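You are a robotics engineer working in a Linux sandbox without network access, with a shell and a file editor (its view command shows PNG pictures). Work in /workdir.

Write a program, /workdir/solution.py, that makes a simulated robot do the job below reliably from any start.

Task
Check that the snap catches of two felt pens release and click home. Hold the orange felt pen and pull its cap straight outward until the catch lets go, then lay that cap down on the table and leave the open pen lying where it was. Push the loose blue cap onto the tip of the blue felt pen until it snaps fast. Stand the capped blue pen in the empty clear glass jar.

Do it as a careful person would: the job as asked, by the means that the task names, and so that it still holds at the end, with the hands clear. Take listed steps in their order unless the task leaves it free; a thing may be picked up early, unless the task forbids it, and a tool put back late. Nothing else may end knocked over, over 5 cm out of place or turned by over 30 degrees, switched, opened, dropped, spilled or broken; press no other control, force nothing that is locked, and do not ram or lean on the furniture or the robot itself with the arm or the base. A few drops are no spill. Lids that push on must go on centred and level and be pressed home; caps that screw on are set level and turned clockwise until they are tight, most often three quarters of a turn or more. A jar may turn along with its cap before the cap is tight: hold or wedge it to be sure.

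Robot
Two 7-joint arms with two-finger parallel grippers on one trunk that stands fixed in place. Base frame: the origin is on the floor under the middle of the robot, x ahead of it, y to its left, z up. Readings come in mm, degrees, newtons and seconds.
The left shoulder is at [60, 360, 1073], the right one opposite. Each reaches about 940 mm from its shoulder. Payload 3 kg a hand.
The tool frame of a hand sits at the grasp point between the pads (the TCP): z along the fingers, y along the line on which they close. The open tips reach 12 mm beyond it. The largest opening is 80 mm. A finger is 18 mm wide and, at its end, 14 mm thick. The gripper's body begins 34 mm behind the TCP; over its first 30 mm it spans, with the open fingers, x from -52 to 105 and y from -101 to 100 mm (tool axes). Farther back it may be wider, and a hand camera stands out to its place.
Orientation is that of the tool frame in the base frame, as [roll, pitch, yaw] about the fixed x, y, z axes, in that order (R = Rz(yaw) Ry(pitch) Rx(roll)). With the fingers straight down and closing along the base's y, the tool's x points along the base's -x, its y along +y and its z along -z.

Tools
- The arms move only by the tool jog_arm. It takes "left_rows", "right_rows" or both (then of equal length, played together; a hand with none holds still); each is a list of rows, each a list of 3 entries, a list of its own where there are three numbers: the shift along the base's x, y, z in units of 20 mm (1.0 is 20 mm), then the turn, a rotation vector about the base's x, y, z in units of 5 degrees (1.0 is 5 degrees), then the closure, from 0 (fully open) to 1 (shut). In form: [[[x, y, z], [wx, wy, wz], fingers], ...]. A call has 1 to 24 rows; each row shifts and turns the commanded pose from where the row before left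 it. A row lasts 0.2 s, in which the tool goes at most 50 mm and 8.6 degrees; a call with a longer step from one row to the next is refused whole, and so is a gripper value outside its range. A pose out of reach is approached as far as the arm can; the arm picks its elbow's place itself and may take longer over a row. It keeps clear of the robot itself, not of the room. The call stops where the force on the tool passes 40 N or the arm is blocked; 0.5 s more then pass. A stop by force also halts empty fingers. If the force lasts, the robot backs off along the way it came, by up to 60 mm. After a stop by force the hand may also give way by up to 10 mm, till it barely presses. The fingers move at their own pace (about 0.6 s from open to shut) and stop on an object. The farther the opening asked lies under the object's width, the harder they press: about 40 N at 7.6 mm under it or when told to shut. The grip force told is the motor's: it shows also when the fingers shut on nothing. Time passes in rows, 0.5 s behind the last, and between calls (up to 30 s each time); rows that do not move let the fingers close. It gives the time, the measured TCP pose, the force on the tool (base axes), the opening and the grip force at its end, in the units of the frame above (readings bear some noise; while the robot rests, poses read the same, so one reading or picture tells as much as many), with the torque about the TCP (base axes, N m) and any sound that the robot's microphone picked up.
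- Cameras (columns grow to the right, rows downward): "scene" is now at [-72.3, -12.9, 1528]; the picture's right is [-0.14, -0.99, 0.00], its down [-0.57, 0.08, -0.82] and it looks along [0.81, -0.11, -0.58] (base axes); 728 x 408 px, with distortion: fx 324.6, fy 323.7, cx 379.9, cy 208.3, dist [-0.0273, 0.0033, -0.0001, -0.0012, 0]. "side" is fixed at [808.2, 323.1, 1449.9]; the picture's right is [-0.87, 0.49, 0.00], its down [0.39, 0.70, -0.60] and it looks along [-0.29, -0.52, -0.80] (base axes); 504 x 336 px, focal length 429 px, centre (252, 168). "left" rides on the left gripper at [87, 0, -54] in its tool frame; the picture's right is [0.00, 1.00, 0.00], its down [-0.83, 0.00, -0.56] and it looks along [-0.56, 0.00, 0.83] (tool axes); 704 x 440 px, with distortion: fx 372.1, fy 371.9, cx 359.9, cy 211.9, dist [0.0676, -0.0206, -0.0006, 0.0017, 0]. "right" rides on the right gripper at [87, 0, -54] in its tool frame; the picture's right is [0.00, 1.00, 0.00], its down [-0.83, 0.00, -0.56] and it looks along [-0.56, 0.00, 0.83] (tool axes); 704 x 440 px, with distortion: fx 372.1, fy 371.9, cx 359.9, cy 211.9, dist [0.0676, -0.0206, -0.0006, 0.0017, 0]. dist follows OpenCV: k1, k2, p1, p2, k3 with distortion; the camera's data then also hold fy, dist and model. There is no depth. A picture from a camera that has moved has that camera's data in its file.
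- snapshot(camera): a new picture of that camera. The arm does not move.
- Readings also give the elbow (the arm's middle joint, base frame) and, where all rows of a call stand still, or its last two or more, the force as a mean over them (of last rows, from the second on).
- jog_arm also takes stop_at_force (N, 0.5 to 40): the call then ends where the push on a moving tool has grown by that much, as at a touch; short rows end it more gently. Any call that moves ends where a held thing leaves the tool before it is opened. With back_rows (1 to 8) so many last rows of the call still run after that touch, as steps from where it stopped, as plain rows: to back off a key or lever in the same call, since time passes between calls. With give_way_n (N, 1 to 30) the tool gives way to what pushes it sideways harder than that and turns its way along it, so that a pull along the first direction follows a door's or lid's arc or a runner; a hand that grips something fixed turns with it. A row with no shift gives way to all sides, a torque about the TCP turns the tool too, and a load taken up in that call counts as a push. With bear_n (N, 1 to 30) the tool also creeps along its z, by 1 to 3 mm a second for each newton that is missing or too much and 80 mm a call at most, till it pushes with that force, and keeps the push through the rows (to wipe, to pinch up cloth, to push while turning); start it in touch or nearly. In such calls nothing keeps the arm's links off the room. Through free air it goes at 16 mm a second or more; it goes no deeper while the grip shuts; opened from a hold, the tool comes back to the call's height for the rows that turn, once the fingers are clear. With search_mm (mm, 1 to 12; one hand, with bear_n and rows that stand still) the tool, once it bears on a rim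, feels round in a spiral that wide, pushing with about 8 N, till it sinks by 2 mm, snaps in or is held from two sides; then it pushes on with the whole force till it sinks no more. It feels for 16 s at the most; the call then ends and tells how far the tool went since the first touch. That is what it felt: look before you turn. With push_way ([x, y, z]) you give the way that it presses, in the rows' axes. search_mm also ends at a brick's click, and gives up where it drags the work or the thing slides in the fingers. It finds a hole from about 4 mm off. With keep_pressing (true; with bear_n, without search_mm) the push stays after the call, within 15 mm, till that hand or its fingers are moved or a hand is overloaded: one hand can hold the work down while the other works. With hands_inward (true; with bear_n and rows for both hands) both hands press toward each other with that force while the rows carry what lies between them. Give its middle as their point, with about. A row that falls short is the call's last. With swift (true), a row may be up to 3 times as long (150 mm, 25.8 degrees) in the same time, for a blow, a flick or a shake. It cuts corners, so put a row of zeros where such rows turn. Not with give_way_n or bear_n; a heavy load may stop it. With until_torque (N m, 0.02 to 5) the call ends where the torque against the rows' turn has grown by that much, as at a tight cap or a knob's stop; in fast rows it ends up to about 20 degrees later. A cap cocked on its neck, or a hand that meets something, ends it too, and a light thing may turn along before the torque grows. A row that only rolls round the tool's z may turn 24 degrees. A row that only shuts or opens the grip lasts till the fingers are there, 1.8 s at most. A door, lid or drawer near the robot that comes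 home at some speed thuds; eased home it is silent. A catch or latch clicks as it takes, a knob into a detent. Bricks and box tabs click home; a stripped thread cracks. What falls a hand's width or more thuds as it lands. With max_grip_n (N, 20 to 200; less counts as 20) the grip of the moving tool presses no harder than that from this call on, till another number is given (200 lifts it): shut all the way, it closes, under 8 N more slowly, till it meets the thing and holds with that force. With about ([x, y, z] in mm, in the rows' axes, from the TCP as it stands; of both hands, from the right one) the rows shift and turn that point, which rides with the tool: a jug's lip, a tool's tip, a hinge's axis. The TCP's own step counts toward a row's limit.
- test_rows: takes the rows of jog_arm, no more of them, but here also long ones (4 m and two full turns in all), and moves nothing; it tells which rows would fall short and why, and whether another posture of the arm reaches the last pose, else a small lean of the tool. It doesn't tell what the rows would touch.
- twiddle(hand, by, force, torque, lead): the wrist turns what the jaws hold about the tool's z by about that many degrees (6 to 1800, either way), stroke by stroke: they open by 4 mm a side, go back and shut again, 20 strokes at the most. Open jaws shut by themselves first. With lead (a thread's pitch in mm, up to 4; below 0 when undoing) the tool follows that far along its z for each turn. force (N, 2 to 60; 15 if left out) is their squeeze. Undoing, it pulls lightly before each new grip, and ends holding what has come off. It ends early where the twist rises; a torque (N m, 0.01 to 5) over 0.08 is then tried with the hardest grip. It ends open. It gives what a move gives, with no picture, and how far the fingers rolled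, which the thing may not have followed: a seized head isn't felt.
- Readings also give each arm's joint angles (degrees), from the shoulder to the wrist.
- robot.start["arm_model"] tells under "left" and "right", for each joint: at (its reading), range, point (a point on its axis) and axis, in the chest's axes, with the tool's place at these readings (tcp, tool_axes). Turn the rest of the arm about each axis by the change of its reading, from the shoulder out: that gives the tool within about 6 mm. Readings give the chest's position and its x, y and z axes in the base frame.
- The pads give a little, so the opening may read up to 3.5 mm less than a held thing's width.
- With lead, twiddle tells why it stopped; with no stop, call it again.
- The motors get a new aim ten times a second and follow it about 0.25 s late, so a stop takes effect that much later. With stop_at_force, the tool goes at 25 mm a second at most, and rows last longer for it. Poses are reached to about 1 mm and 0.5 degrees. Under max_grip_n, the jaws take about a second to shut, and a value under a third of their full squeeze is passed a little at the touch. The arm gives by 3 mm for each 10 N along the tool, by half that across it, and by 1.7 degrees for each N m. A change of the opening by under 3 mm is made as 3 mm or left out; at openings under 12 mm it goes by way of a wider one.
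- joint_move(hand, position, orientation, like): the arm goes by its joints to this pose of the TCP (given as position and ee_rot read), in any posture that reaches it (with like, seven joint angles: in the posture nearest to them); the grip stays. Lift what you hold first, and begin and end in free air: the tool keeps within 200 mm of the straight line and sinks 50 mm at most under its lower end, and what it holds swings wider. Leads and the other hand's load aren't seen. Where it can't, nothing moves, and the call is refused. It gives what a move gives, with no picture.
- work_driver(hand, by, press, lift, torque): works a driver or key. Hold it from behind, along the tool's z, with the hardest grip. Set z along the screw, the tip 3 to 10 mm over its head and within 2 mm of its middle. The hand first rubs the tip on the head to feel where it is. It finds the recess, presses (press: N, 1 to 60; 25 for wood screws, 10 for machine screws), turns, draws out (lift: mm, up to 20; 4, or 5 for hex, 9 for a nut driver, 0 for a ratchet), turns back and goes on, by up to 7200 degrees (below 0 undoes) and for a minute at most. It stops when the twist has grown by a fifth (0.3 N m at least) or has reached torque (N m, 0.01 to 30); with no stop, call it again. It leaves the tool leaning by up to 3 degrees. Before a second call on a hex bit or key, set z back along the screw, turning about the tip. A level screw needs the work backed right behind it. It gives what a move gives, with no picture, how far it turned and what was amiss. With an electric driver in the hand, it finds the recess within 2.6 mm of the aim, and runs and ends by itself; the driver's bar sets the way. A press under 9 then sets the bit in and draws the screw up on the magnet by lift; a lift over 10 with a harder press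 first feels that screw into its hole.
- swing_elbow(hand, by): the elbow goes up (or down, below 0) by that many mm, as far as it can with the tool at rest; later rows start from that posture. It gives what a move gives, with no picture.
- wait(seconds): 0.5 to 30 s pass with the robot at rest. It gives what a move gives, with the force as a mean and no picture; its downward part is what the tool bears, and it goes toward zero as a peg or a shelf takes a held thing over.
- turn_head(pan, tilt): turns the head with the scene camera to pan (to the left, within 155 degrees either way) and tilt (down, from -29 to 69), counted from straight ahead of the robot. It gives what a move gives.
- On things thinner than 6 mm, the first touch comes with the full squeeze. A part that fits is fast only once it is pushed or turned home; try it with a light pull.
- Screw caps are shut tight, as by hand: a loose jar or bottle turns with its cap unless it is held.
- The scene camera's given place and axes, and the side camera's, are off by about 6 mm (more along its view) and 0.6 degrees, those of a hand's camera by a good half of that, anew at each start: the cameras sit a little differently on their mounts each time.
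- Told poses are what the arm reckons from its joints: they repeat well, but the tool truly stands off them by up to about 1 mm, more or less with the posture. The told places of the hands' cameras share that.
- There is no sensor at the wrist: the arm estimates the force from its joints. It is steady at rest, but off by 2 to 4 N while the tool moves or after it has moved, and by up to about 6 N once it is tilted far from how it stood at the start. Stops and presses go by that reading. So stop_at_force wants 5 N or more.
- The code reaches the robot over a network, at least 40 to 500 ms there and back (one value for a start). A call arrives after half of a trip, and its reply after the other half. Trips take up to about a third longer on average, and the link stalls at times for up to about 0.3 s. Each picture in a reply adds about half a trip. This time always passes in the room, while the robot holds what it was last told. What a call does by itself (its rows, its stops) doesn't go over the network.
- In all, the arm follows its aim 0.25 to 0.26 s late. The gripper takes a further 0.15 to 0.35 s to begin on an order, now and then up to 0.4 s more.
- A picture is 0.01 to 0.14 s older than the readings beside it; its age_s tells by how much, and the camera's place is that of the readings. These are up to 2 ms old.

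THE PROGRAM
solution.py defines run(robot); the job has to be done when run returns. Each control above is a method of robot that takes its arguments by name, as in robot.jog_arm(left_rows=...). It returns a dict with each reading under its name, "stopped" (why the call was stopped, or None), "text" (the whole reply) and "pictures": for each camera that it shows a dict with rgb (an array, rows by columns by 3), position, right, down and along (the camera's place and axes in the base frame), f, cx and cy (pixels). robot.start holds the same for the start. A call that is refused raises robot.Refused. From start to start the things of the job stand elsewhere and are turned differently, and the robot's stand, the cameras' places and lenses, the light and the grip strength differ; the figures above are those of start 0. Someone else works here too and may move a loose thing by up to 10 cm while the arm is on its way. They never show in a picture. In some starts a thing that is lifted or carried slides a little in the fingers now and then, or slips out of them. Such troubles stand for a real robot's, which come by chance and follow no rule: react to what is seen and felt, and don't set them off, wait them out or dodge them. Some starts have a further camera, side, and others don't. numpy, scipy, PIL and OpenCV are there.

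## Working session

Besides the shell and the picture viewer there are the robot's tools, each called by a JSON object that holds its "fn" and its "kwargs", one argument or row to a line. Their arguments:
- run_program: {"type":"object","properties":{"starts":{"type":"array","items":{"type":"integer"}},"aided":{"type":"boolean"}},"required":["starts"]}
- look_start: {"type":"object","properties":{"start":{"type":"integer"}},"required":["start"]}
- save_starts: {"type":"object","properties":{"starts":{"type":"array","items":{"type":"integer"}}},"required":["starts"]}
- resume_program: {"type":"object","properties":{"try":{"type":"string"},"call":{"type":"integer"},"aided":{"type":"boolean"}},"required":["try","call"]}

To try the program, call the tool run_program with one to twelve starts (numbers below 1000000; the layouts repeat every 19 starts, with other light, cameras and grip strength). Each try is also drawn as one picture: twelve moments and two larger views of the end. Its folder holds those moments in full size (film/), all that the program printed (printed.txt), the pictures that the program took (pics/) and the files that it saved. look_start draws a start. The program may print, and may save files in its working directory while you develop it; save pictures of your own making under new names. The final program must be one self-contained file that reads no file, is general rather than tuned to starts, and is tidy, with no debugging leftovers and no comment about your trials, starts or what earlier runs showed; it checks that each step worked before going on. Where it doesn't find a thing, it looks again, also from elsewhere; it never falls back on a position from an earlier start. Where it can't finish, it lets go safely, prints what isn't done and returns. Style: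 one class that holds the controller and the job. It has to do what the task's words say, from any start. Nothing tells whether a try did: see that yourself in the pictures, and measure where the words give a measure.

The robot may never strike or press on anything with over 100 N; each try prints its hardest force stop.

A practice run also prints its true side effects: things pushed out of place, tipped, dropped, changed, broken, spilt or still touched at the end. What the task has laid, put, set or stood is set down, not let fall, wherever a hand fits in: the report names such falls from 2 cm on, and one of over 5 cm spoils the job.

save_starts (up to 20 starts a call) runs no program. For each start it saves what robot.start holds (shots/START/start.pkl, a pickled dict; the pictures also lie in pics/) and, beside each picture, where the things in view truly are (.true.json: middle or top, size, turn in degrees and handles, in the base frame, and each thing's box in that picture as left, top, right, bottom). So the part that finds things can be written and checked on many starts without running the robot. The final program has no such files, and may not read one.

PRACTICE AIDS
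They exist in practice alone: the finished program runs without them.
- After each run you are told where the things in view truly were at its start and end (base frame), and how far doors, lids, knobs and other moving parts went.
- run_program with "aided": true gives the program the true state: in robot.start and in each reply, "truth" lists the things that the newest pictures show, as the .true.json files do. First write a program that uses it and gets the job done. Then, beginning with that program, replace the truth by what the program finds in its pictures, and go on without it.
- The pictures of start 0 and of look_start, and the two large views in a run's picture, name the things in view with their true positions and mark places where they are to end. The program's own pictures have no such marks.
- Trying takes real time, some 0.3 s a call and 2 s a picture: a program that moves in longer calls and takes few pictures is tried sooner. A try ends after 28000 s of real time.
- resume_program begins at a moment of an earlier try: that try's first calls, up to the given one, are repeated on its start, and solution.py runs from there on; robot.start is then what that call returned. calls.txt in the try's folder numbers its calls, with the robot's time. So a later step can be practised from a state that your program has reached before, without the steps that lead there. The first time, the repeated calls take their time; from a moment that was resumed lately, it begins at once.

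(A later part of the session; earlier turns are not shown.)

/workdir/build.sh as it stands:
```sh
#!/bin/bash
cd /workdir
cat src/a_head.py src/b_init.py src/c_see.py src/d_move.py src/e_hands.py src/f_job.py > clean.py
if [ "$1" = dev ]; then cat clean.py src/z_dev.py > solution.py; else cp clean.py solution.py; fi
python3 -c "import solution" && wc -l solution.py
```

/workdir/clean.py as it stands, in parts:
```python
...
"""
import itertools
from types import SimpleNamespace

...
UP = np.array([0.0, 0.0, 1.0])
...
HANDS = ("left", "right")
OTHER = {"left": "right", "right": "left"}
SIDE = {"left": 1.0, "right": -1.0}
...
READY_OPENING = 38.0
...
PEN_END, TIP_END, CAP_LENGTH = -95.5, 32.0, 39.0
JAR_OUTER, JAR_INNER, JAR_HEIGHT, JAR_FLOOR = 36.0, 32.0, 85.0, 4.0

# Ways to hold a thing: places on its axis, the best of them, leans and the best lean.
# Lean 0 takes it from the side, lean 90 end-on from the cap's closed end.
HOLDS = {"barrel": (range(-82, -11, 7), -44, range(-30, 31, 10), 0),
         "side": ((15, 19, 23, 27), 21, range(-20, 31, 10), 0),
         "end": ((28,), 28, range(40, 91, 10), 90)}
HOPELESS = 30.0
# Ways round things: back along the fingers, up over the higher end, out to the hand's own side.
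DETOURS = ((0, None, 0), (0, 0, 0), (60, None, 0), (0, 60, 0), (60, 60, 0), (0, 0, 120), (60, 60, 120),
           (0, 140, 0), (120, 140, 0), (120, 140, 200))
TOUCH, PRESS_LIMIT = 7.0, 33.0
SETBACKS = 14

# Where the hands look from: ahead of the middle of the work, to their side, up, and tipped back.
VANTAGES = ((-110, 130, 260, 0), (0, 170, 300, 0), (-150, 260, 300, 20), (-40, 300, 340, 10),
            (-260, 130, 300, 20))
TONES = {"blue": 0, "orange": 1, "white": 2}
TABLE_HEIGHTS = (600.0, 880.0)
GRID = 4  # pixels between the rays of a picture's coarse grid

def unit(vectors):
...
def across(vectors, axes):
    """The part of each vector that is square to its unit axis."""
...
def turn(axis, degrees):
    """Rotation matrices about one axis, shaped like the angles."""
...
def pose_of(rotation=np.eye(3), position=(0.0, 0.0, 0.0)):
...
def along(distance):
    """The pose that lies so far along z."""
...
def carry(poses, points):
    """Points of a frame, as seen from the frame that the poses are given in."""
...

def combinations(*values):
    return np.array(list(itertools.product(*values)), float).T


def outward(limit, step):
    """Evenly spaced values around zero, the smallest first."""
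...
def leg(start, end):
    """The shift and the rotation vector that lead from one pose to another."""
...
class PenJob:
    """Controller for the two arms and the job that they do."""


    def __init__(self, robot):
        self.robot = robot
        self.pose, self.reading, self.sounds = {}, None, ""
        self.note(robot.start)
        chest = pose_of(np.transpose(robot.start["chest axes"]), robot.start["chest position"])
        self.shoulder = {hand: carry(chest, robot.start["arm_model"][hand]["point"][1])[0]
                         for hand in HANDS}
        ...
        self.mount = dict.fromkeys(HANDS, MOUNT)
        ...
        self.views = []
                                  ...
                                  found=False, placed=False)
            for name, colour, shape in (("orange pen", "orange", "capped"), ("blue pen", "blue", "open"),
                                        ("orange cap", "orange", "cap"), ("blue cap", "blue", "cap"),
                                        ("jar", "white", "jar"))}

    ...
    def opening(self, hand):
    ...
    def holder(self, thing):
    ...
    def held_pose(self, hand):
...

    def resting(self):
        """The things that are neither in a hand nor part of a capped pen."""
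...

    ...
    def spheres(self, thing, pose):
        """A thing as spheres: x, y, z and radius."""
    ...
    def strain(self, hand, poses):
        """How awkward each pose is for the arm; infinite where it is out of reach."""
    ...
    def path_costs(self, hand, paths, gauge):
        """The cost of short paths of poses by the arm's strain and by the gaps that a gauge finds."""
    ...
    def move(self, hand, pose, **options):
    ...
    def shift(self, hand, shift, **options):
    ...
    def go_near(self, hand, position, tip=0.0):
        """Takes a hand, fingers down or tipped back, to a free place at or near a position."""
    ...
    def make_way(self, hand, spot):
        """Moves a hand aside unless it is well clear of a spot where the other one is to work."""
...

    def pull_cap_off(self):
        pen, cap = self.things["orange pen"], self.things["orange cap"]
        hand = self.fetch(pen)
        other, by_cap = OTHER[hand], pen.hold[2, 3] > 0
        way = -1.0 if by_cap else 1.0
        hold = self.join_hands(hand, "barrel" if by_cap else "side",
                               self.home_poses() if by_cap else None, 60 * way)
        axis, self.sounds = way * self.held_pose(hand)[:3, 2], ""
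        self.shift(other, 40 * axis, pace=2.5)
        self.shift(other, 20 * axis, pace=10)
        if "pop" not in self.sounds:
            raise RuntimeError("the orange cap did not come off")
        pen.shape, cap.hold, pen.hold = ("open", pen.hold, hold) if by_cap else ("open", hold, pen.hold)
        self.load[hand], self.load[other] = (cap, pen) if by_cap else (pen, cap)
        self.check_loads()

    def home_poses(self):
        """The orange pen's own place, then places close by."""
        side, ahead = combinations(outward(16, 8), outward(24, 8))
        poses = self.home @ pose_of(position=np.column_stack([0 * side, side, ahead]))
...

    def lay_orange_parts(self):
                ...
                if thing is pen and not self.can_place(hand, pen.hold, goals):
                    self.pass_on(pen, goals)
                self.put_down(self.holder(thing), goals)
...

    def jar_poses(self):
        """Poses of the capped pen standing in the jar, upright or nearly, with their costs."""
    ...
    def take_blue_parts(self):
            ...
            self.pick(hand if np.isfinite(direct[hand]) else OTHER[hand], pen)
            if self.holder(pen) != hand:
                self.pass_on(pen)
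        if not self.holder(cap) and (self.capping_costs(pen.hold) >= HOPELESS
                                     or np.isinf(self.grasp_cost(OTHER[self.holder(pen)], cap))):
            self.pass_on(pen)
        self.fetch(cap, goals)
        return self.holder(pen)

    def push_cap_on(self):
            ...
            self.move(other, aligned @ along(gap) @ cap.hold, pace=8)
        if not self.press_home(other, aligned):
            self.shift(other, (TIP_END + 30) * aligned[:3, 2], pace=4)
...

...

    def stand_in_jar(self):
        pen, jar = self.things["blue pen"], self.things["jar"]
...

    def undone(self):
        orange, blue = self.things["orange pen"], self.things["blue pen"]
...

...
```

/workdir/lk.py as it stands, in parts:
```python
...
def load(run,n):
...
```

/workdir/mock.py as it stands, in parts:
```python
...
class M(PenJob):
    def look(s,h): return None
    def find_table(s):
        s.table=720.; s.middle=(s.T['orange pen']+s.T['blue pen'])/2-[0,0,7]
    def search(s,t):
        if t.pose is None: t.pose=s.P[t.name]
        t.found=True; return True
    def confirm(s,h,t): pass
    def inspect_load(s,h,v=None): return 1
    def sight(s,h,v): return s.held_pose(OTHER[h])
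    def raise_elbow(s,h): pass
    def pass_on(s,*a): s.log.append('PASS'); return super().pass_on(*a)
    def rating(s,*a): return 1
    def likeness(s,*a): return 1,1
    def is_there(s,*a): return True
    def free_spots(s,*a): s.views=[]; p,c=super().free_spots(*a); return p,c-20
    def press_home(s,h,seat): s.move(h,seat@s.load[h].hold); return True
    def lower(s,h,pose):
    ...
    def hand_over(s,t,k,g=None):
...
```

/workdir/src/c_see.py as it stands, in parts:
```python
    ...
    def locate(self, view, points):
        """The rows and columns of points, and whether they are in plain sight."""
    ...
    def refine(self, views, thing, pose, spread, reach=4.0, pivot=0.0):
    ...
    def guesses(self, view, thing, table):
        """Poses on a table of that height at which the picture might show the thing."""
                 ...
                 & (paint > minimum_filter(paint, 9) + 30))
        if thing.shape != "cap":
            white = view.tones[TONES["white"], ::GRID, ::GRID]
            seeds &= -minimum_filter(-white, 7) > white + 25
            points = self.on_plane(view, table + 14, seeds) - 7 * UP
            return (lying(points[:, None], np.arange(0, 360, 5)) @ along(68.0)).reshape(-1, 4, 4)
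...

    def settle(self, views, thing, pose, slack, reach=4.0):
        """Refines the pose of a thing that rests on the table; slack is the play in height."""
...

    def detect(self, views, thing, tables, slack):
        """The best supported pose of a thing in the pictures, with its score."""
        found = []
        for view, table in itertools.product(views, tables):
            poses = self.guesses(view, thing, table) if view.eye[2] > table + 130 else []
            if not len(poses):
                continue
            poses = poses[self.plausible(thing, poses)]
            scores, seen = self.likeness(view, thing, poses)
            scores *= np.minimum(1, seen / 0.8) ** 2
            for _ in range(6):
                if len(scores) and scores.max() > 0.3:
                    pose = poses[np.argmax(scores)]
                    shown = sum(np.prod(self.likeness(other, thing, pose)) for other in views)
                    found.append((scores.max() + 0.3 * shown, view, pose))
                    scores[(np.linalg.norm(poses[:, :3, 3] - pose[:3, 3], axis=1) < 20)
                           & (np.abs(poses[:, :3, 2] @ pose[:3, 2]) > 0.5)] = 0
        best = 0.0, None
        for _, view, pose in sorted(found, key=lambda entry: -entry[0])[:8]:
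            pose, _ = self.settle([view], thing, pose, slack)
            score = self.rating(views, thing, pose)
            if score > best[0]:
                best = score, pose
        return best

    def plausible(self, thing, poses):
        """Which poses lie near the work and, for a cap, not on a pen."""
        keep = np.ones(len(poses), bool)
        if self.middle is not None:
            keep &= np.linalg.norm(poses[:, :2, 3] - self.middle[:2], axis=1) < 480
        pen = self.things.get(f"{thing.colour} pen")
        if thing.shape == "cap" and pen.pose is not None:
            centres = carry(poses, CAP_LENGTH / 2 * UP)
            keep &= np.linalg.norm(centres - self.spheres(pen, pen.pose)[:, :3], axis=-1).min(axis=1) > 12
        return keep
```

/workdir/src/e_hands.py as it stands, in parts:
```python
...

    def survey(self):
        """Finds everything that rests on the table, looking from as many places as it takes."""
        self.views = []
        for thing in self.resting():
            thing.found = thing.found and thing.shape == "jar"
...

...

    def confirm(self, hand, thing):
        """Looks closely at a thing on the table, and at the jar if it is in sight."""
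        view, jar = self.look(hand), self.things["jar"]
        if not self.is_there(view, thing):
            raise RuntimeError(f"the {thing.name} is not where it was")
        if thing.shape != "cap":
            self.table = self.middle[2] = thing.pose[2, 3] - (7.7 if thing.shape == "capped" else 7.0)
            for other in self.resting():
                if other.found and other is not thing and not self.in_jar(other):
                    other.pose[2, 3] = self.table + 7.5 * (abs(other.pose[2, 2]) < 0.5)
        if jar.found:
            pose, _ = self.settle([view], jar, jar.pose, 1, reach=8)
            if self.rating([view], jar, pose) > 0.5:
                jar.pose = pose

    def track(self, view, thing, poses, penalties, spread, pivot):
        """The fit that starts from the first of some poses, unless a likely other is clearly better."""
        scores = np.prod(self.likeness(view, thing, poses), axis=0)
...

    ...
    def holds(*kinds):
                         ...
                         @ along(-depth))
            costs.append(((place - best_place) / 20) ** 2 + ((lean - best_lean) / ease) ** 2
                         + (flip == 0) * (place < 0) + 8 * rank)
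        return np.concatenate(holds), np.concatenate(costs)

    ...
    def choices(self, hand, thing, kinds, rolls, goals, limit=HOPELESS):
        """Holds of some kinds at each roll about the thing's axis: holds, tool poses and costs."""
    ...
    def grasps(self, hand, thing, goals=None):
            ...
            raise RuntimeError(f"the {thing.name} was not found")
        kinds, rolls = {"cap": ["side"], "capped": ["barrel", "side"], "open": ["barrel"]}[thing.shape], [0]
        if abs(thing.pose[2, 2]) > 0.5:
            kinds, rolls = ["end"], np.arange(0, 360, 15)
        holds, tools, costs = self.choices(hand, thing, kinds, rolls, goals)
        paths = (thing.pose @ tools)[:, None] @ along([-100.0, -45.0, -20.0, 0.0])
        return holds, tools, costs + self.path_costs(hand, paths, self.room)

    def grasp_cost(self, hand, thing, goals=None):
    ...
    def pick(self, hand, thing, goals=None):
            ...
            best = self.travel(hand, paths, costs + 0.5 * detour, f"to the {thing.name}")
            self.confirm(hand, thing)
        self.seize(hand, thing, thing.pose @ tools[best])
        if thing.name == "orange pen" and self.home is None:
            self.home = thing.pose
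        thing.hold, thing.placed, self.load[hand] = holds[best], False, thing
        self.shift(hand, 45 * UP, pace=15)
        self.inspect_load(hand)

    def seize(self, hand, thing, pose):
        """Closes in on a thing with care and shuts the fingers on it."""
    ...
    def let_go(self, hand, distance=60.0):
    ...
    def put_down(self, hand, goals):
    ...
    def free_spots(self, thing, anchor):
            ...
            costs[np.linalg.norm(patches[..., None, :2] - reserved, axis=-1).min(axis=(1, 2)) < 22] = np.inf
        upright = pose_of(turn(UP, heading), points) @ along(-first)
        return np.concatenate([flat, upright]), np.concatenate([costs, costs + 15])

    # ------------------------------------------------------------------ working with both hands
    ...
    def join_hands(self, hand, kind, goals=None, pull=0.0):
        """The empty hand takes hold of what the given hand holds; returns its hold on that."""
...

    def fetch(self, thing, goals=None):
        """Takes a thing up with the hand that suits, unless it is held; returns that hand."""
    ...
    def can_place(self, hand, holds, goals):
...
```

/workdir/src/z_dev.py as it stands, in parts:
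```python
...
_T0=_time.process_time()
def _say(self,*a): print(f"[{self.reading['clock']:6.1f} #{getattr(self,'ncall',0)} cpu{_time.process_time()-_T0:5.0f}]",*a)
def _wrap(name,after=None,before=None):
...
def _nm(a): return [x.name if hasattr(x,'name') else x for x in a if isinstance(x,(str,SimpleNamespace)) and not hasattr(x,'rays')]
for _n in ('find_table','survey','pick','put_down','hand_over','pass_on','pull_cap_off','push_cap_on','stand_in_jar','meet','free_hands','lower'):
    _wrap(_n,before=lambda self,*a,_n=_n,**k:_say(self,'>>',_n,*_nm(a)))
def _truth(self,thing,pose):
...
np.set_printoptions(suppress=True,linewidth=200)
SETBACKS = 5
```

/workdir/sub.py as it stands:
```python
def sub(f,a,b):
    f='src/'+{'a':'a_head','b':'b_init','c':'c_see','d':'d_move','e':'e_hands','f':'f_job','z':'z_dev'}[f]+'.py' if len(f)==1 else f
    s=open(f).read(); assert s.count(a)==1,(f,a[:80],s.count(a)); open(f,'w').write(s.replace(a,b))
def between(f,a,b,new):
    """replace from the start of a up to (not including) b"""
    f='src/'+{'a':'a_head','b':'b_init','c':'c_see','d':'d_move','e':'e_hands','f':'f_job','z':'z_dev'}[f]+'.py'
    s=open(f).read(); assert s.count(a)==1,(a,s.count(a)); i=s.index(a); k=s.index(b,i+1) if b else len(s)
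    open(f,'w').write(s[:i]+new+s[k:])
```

```bash
cd /workdir; python3 - <<'E'
from sub import *
# ---- head
sub('a','import itertools\n','import contextlib\nimport itertools\n')
between('a','# Ways to hold a thing','HOPELESS =','''# Ways to hold a thing: places on its axis, the best of them, leans and the best lean.
# Lean 0 takes it from the side, lean 90 end-on from the cap's closed end.
HOLDS = {"barrel": (range(-82, -11, 7), -44, range(-30, 31, 10), 0),
         "side": ((15, 19, 23, 27), 21, range(-20, 31, 10), 0),
         "side, mouth in view": ((19, 23, 27), 23, range(-20, 31, 10), 10),
         "end": ((28,), 28, range(40, 91, 10), 90)}
''')
sub('a','''TOUCH, PRESS_LIMIT = 7.0, 33.0
SETBACKS = 14
''','''TOUCH, PRESS_LIMIT = 7.0, 33.0
SETBACKS = 16
''')
sub('a','''VANTAGES = ((-110, 130, 260, 0), (0, 170, 300, 0), (-150, 260, 300, 20), (-40, 300, 340, 10),
            (-260, 130, 300, 20))
''','''VANTAGES = ((-110, 130, 260, 0), (-70, -60, 280, 0), (0, 200, 300, 0), (-150, 280, 300, 20),
            (-120, -170, 300, 15), (-40, 330, 340, 10), (-260, 100, 300, 20))
''')
sub('a','''GRID = 4 ''','''HOLLOW = 0.87  # a cap's mouth is darker than this share of its rim's brightness
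GRID = 4 ''')
sub('a','''    """Controller for the two arms and the job that they do."""

''','''    """Controller for the two arms and the job that they do."""
''')
# ---- init
sub('b','''        self.views = []
''','''        self.views, self.far_end = [], HOLLOW
''')
sub('b','''(("orange pen", "orange", "capped"), ("blue pen", "blue", "open"),
                                        ("orange cap", "orange", "cap"), ("blue cap", "blue", "cap"),
                                        ("jar", "white", "jar"))}''','''(("jar", "white", "jar"),
                                        ("orange pen", "orange", "capped"), ("blue pen", "blue", "open"),
                                        ("orange cap", "orange", "cap"), ("blue cap", "blue", "cap"))}''')
sub('b','''    def resting(self):''','''    def unite(self, pen, cap, keeper):
        """Takes note that a cap is on its pen; the hand on one of the two, the keeper, has both."""
        hand = self.holder(keeper) or self.holder(pen) or self.holder(cap)
        if hand:
            pen.hold = self.load[hand].hold
        pen.shape, self.load = "capped", {each: pen if each == hand else None for each in HANDS}

    def resting(self):''')
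sub('a','''def combinations(''','''def reversed_cap(pose):
    """The pose of a lying cap with its ends swapped."""
    return pose @ along(CAP_LENGTH) @ pose_of(turn((1, 0, 0), 180))


def combinations(''')
# ---- see
between('c','    def detect(',None,'''    def detect(self, views, thing, tables, slack):
        """The best supported pose of a thing in the pictures, with its score."""
        found = []
        for view, table in itertools.product(views, tables):
            poses = self.guesses(view, thing, table) if view.eye[2] > table + 130 else []
            if not len(poses):
                continue
            scores, seen = self.likeness(view, thing, poses)
            scores = scores * np.minimum(1, seen / 0.8) ** 2 - self.doubts(thing, poses)
            for _ in range(6):
                if scores.max() > 0.3:
                    pose = poses[np.argmax(scores)]
                    shown = sum(np.prod(self.likeness(other, thing, pose)) for other in views)
                    found.append((scores.max() + 0.3 * shown, view, pose))
                    scores[(np.linalg.norm(poses[:, :3, 3] - pose[:3, 3], axis=1) < 20)
                           & (np.abs(poses[:, :3, 2] @ pose[:3, 2]) > 0.5)] = 0
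        best = 0.0, None
        for _, view, pose in sorted(found, key=lambda entry: -entry[0])[:8]:
            pose, _ = self.settle([view], thing, pose, slack)
            score = self.rating(views, thing, pose) - self.doubts(thing, pose[None])[0]
            if score > best[0]:
                best = score, pose
        return best

    def doubts(self, thing, poses):
        """What speaks against each pose: lying far from the work or, for a cap, on a pen."""
        doubts = np.zeros(len(poses))
        if self.middle is not None:
            distances = np.linalg.norm(poses[:, :2, 3] - self.middle[:2], axis=1)
            doubts += (np.maximum(distances - 150, 0) / 600) ** 2
        pen = self.things.get(f"{thing.colour} pen")
        if thing.shape == "cap" and pen.found and not self.holder(pen):
            centres = carry(poses, CAP_LENGTH / 2 * UP)
            doubts += np.linalg.norm(centres - self.spheres(pen, pen.pose)[:, :3], axis=-1).min(axis=1) < 12
        return doubts

    def stands_in_jar(self, views, pen):
        """Whether the pictures show a pen's cap above the jar's rim, upright or leaning."""
        disc = combinations(outward(24, 3), outward(24, 3), [0]).T
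        disc = disc[np.linalg.norm(disc, axis=1) < JAR_INNER - 6]
        feet = disc[np.all(disc % 12 == 0, axis=1)][:, None] + JAR_FLOOR * UP
        axes = unit(disc + JAR_HEIGHT * UP - feet)
        normals = np.cross(UP, axes + 1e-6)
        tilts = unit(normals) * np.arccos(np.minimum(axes[..., 2:], 1))
        rotations = Rotation.from_rotvec(tilts.reshape(-1, 3)).as_matrix()
        poses = self.things["jar"].pose @ pose_of(rotations, (feet - PEN_END * axes).reshape(-1, 3))
        cap = self.things[f"{pen.colour} cap"]
        scores = sum(np.prod(self.likeness(view, cap, poses), axis=0) for view in views)
        for pose in poses[np.argsort(-scores)[:60:10]]:
            pose, _ = self.refine(views, cap, pose, (4, 4, 4, 6, 6))
            if self.rating(views, cap, pose) > 0.5:
                pen.pose = pose
                return True
        return False

    def check_mouth(self, view, cap):
        """Makes sure that the end of a lying cap that is taken for its mouth is the darker one."""
        ring = turn(UP, np.arange(0, 360, 30))[..., 0]
        inside, rim = (np.median(view.level[self.locate(view, carry(cap.pose, radius * ring))[:2]]) - 25
                       for radius in (3.0, 6.9))
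        if inside > rim * self.far_end:
            cap.pose, self.far_end = reversed_cap(cap.pose), inside / max(rim, 1.0)
            raise RuntimeError(f"the {cap.name} lies the other way round")
''')
# ---- hands
between('e','    def survey(','    def is_there(','''    def survey(self, things):
        """Finds things on the table with the empty hands' cameras, from as many places as it takes."""
        hands = [hand for hand in HANDS if not self.load[hand]]
        if not hands:
            return
        if len(hands) == 1:
            self.make_way(OTHER[hands[0]], self.middle)
        for thing in things:
            thing.found = thing.found and thing.shape == "jar"  # the jar stays in the arms' way
        self.views = []
        for number, (ahead, out, up, tip) in enumerate(VANTAGES):
            if out < 0 and len(hands) > 1:
                continue
            for hand in sorted(hands, key=lambda each: SIDE[each] * self.pose[each][1, 3]):
                offset = np.array([ahead, SIDE[hand] * out, up]) + self.random.uniform(-15, 15, 3)
                self.go_near(hand, self.middle + offset, tip)
                self.views.append(self.look(hand))
            things = [thing for thing in things if not self.search(thing, wary=number < 4)]
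            if not things:
                return

    def search(self, thing, wary):
        """Looks for a thing in the newest pictures. If wary, a cap has to show from two sides."""
        views = self.views[-4:]
        if thing.name == "blue pen" and thing.shape == "capped" and self.things["jar"].found:
            thing.placed = thing.found = self.stands_in_jar(views, thing)
            if thing.placed:
                return True
        score, pose = self.detect(views, thing, [self.table], 4)
        if score < 0.62:
            return False
        if thing.shape == "cap":
            sights = np.array([unit(view.eye - pose[:3, 3]) for view in views
                               if self.likeness(view, thing, pose)[1] > 0.3])
            if wary and (sights @ sights.T).min() > 0.97:
                return False
            if thing.pose is not None and abs(pose[2, 2]) < 0.5 and pose[:3, 2] @ thing.pose[:3, 2] < 0:
                pose = reversed_cap(pose)
        thing.pose, thing.found = self.settle(views, thing, pose, 4)[0], True
        return True

''')
between('e','    def confirm(','    def track(','''    def confirm(self, hand, thing):
        """Looks closely at a thing on the table, and at the jar if it is in sight. Returns the view."""
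        view, jar = self.look(hand), self.things["jar"]
        if not self.is_there(view, thing):
            raise RuntimeError(f"the {thing.name} is not where it was")
        if thing.shape != "cap":
            self.table = self.middle[2] = thing.pose[2, 3] - (7.7 if thing.shape == "capped" else 7.0)
            for other in self.resting():
                if other.found and other is not thing and other.pose[2, 3] < self.table + 30:
                    other.pose[2, 3] = self.table + 7.5 * (abs(other.pose[2, 2]) < 0.5)
        if jar.found:
            pose, _ = self.settle([view], jar, jar.pose, 1, reach=8)
            if self.rating([view], jar, pose) > 0.5:
                jar.pose = pose
        return view

''')
sub('e','''            costs.append(((place - best_place) / 20) ** 2 + ((lean - best_lean) / ease) ** 2
                         + (flip == 0) * (place < 0) + 8 * rank)
''','''            poor_view = {"barrel": flip == 0, "side": 0, "side, mouth in view": HOPELESS * (flip != 0),
                         "end": (flip != 0) * (np.maximum(80 - lean, 0) / 8) ** 2}[kind]
            costs.append(((place - best_place) / 20) ** 2 + ((lean - best_lean) / ease) ** 2
                         + poor_view + 8 * rank)
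''')
sub('e','''        kinds, rolls = {"cap": ["side"], "capped": ["barrel", "side"], "open": ["barrel"]}[thing.shape], [0]
        if abs(thing.pose[2, 2]) > 0.5:
            kinds, rolls = ["end"], np.arange(0, 360, 15)
''','''        kinds, rolls = {"cap": ["side"], "capped": ["barrel", "side"], "open": ["barrel"]}[thing.shape], [0]
        if abs(thing.pose[2, 2]) > 0.5:
            kinds, rolls = ["end"], np.arange(0, 360, 15)
        elif thing.name == "blue cap":
            kinds = ["side, mouth in view"]
''')
sub('e','''            self.confirm(hand, thing)
        self.seize(hand, thing, thing.pose @ tools[best])
''','''            view = self.confirm(hand, thing)
        if thing.name == "blue cap" and abs(thing.pose[2, 2]) < 0.5:
            self.check_mouth(view, thing)
        self.seize(hand, thing, thing.pose @ tools[best])
''')
sub('e','''        thing.hold, thing.placed, self.load[hand] = holds[best], False, thing
''','''        thing.hold, self.load[hand], self.far_end = holds[best], thing, HOLLOW
''')
sub('e','''        upright = pose_of(turn(UP, heading), points) @ along(-first)
        return np.concatenate([flat, upright]), np.concatenate([costs, costs + 15])
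''','''        if thing.shape != "cap":
            return flat, costs
        return np.concatenate([flat, pose_of(turn(UP, heading), points)]), np.concatenate([costs, costs + 8])
''')
between('e','    def pass_on(','    def fetch(','''    def regrip(self, pen, takers, goals=None):
        """Gives a pen a new hold in one of some hands, by way of the table if there is room on it."""
        hand, plans = self.holder(pen), []
        poses, costs = self.free_spots(pen, self.middle)
        easiest = np.argsort(costs + self.strain(hand, poses @ pen.hold))[:700]
        poses, costs = poses[easiest], costs[easiest]
        for taker in takers:
            holds, _, hold_costs = self.choices(taker, pen, ["barrel"], [0], goals)
            best = np.argsort(hold_costs)[:16]
            paths = (poses[:, None] @ holds[best])[:, :, None]
            totals = (self.path_costs(taker, paths, self.room) + hold_costs[best]).min(axis=1)
            spots = poses, costs + totals - min(totals.min(), HOPELESS)
            if self.can_place(hand, pen.hold, spots):
                plans.append((totals.min(), taker, spots))
        if not plans:
            return self.hand_over(pen, "barrel", goals)
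        _, taker, spots = min(plans, key=lambda plan: plan[0])
        self.put_down(hand, spots)
        return self.pick(taker, pen, goals)

    def unload(self, hand):
        """Lays what a hand holds on a free part of the table."""
        thing = self.load[hand]
        spots = self.free_spots(thing, self.middle)
        if thing.shape == "capped" and not self.can_place(hand, thing.hold, spots):
            self.hand_over(thing, "barrel", spots)
        self.put_down(self.holder(thing), spots)

''')
# ---- job
between('f','    def pull_cap_off(','    def home_poses(','''    def pull_cap_off(self):
        """One hand holds the orange pen's barrel and one its cap; the second draws straight away."""
        pen, cap = self.things["orange pen"], self.things["orange cap"]
        hand = self.fetch(pen)
        first, second, way = (cap, pen, -1.0) if pen.hold[2, 3] > 0 else (pen, cap, 1.0)
        hold = self.join_hands(hand, "side" if second is cap else "barrel",
                               None if second is cap else self.home_poses(), 60 * way)
        axis, self.sounds = way * self.held_pose(hand)[:3, 2], ""
        first.hold, second.hold, pen.shape = pen.hold, hold, "open"
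        self.load = {hand: first, OTHER[hand]: second}
        try:
            self.shift(OTHER[hand], 40 * axis, pace=2.5)
        except RuntimeError:
            if "pop" not in self.sounds:
                self.unite(pen, cap, first)
            raise
        self.shift(OTHER[hand], 20 * axis, pace=10)

''')
sub('f','self.pass_on(pen, goals)','self.regrip(pen, HANDS, goals)')
sub('f','''            if self.holder(pen) != hand:
                self.pass_on(pen)
''','''            if self.holder(pen) != hand:
                self.regrip(pen, [hand])
''')
sub('f','''                                     or np.isinf(self.grasp_cost(OTHER[self.holder(pen)], cap))):
            self.pass_on(pen)
''','''                                     or self.grasp_cost(OTHER[self.holder(pen)], cap) >= HOPELESS):
            self.regrip(pen, [OTHER[self.holder(pen)]])
''')
between('f','        if not self.press_home(other, aligned):','    def stand_in_jar(','''        keeper = cap if self.things["jar"].found and self.can_place(other, cap.hold, self.jar_poses()) else pen
        try:
            self.press_home(other, aligned)
        finally:
            if "snap" in self.sounds:
                self.unite(pen, cap, keeper)
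        if pen.shape == "open":
            self.shift(other, (TIP_END + 30) * aligned[:3, 2], pace=4)
            raise RuntimeError("the blue cap did not snap on")
        self.let_go(OTHER[self.holder(pen)])

    def press_home(self, hand, seat):
        """Pushes the cap on in short steps, giving way to the sides, till it snaps; then eases off."""
        def felt():
            return np.subtract(self.reading[f"{hand}_contact_force"],
                               self.reading[f"{OTHER[hand]}_contact_force"]) / 2

        axis, unloaded, self.sounds = seat[:3, 2], felt(), ""
        self.move(hand, seat @ along(5.0) @ self.load[hand].hold, pace=2.5, stop_at_force=TOUCH + 2)
        while "snap" not in self.sounds:
            force, gap = felt() - unloaded, (self.held_pose(hand) - seat)[:3, 3] @ axis
            if not -22 < gap < TIP_END - 8 or force @ axis > (PRESS_LIMIT if gap < 4 else 18):
                break
            self.shift(hand, 0.12 * across(force, axis) - (4.0 if force @ axis < 15 else 2.5) * axis,
                       pace=1.5)
        for _ in range(4):
            push = (felt() - unloaded) @ axis
            if push > 3:
                self.shift(hand, 0.6 * push * axis, pace=3)

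''')
sub('f','''                self.pass_on(pen)
        hand = self.holder(pen)
''','''                self.regrip(pen, [OTHER[hand]])
        hand = self.holder(pen)
''')
between('f','    def undone(',None,'''    def check_result(self):
        """Lifts the hands clear and looks whether both pens are where they belong."""
        orange, blue = self.things["orange pen"], self.things["blue pen"]
        self.survey([orange, blue])
        error = leg(self.home @ along(-32.0), orange.pose @ along(-32.0))
        orange.placed = orange.found and np.linalg.norm(error[:2]) < 36 and abs(error[5]) < 20
        if self.undone():
            raise RuntimeError("a pen is not where it belongs")

    def undone(self):
        orange, blue = self.things["orange pen"], self.things["blue pen"]
        steps = {"pulling the orange cap off": orange.shape == "open",
                 "laying the orange cap down": self.things["orange cap"].placed,
                 "laying the orange pen back": orange.placed,
                 "snapping the blue cap on": blue.shape == "capped",
                 "standing the blue pen in the jar": blue.placed}
        return [step for step, done in steps.items() if not done]

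    def work(self):
        """Does what is left of the job, in its order."""
        if self.middle is None:
            self.find_table()
        self.survey([thing for thing in self.resting() if not thing.placed])
        if self.things["orange pen"].shape == "capped":
            self.pull_cap_off()
        self.lay_orange_parts()
        if self.things["blue pen"].shape == "open":
            self.push_cap_on()
        if not self.things["blue pen"].placed:
            self.stand_in_jar()
        self.check_result()

    def recover(self, afresh):
        """Opens and withdraws the empty hands; to start afresh, the others lay their loads down."""
        for hand in HANDS:
            if not self.load[hand] and self.opening(hand) < READY_OPENING + 5:
                self.let_go(hand, 45.0)
        for hand in HANDS:
            if afresh and self.load[hand]:
                self.unload(hand)

    def give_up(self):
        """Leaves what the hands still hold on the table, by feel if need be, and lifts them."""
        with contextlib.suppress(RuntimeError):
            self.recover(afresh=True)
        for hand in HANDS:
            with contextlib.suppress(RuntimeError):
                if self.load[hand]:
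                    drop = self.pose[hand][2, 3] - self.table
                    self.shift(hand, -drop * UP, pace=5, stop_at_force=TOUCH)
                    self.let_go(hand)
                self.shift(hand, max(self.table + 150 - self.pose[hand][2, 3], 0) * UP)

    def run(self):
        setbacks = []
        while len(setbacks) < SETBACKS:
            try:
                if setbacks:
                    self.recover(afresh=setbacks.count(setbacks[-1]) % 3 == 0)
                self.work()
                print("The job is done.")
                return
            except RuntimeError as setback:
                print(f"Setback: {setback}.")
                setbacks.append(self.undone())
        self.give_up()
        print(f"Not done: {'; '.join(self.undone()) or 'the last check'}.")


def run(robot):
    PenJob(robot).run()
''')
# ---- dev
sub('z','''def _say(self,*a): print(f"[{self.reading['clock']:6.1f} #{getattr(self,'ncall',0)} cpu{_time.process_time()-_T0:5.0f}]",*a)''',
'''import builtins as _b
def print(*a):
    with open('log.txt','a') as f: _b.print(*a,file=f)
    if not a[0].startswith('['): _b.print(*a)
def _say(self,*a): print(f"[{self.reading['clock']:6.1f} #{getattr(self,'ncall',0)} cpu{_time.process_time()-_T0:5.0f}]",*a)''')
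sub('z',"'pass_on',","'regrip','unload','check_result','give_up',")
sub('z',"'free_hands'","'recover'")
sub('z',"SETBACKS = 5","SETBACKS = 7\n_wrap('stands_in_jar',lambda self,r,v,t:_say(self,'   in jar',r,_truth(self,t,t.pose)))")
sub('mock.py',"def pass_on(s,*a): s.log.append('PASS'); return super().pass_on(*a)","def regrip(s,*a): s.log.append('PASS'); return super().regrip(*a)\n    def check_mouth(s,*a): pass")
sub('mock.py',"def search(s,t):","def search(s,t,wary):")
sub('mock.py',"s.move(h,seat@s.load[h].hold); return True","s.move(h,seat@s.load[h].hold); s.sounds='snap'")
E
./build.sh dev; (python3 mock.py 0 1 2 3 4 5 6 7 8 9 | uniq > o1.txt) & (python3 mock.py 10 11 12 13 14 15 16 17 18 | uniq > o2.txt); wait; cat o1.txt o2.txt | grep -v 'job is done'
```

```text
1427 solution.py
0 l:2 l:2 l:4 r:2 r:2 l:1 r:6 r:6 l:5 l:5 r:4 l:2 l:1 sim 109s calls 63 cpu 3s
1 l:8 l:8 l:10 r:6 r:3 l:2 r:2 r:2 l:3 l:3 r:3 l:1 l:0 sim 124s calls 64 cpu 2s
2 l:3 l:2 l:4 r:2 r:3 l:2 r:3 r:2 l:3 l:3 r:2 l:1 l:0 sim 134s calls 65 cpu 3s
3 l:2 l:2 l:4 r:2 r:2 l:1 r:2 r:2 PASS r:3 l:4 l:4 r:3 r:2 l:1 r:1 r:0 sim 137s calls 77 cpu 3s
4 l:2 l:2 l:4 r:2 r:2 l:1 r:2 r:2 l:12 l:11 r:3 l:1 l:8 sim 110s calls 63 cpu 2s
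5 l:2 l:2 l:4 r:2 r:3 l:1 r:2 r:2 l:4 l:3 r:3 l:1 l:1 sim 114s calls 63 cpu 2s
6 l:2 l:2 l:4 r:2 r:3 l:1 r:2 r:2 l:4 l:4 r:3 l:1 l:1 sim 110s calls 63 cpu 2s
7 l:2 l:2 l:4 r:2 r:3 l:1 r:9 r:8 l:5 l:4 r:3 l:2 l:1 sim 126s calls 65 cpu 2s
8 l:5 l:5 l:11 r:5 r:3 l:1 r:2 r:2 l:4 l:4 r:3 l:1 l:0 sim 111s calls 63 cpu 3s
9 l:2 l:2 l:4 r:2 r:3 l:1 r:2 r:2 l:3 l:3 r:3 l:1 l:0 sim 116s calls 63 cpu 3s
10 l:10 l:10 l:16 r:14 l:2 PASS r:5 l:16 l:15 l:7 r:2 r:2 l:3 l:2 r:3 l:1 l:0 sim 145s calls 76 cpu 7s
11 l:2 l:2 l:4 r:3 r:6 l:2 r:2 r:2 l:6 l:5 r:3 l:1 l:0 sim 117s calls 63 cpu 3s
12 l:2 l:2 l:4 r:2 r:2 l:1 r:2 r:2 l:5 l:5 r:3 l:1 l:1 sim 109s calls 63 cpu 3s
13 l:6 l:5 l:11 r:6 r:4 l:2 r:2 r:2 l:3 l:3 r:3 l:1 l:0 sim 121s calls 63 cpu 3s
14 l:2 l:2 l:4 r:2 r:3 l:1 r:2 r:2 l:10 l:9 r:3 l:1 l:7 sim 115s calls 63 cpu 2s
15 l:2 l:2 l:4 r:2 r:5 l:3 r:2 r:2 PASS r:5 l:3 l:3 r:4 r:3 l:1 r:1 r:0 sim 136s calls 77 cpu 3s
16 l:2 l:2 l:4 r:2 r:6 l:1 r:2 r:2 l:11 l:10 r:3 l:1 l:0 sim 118s calls 63 cpu 2s
17 l:2 l:2 l:4 r:2 r:3 l:1 r:2 r:2 l:6 l:6 r:3 l:2 l:3 sim 116s calls 63 cpu 2s
18 l:2 l:2 l:4 r:3 r:3 l:2 r:2 r:2 l:2 l:2 r:3 l:1 l:0 sim 109s calls 63 cpu 3s
```

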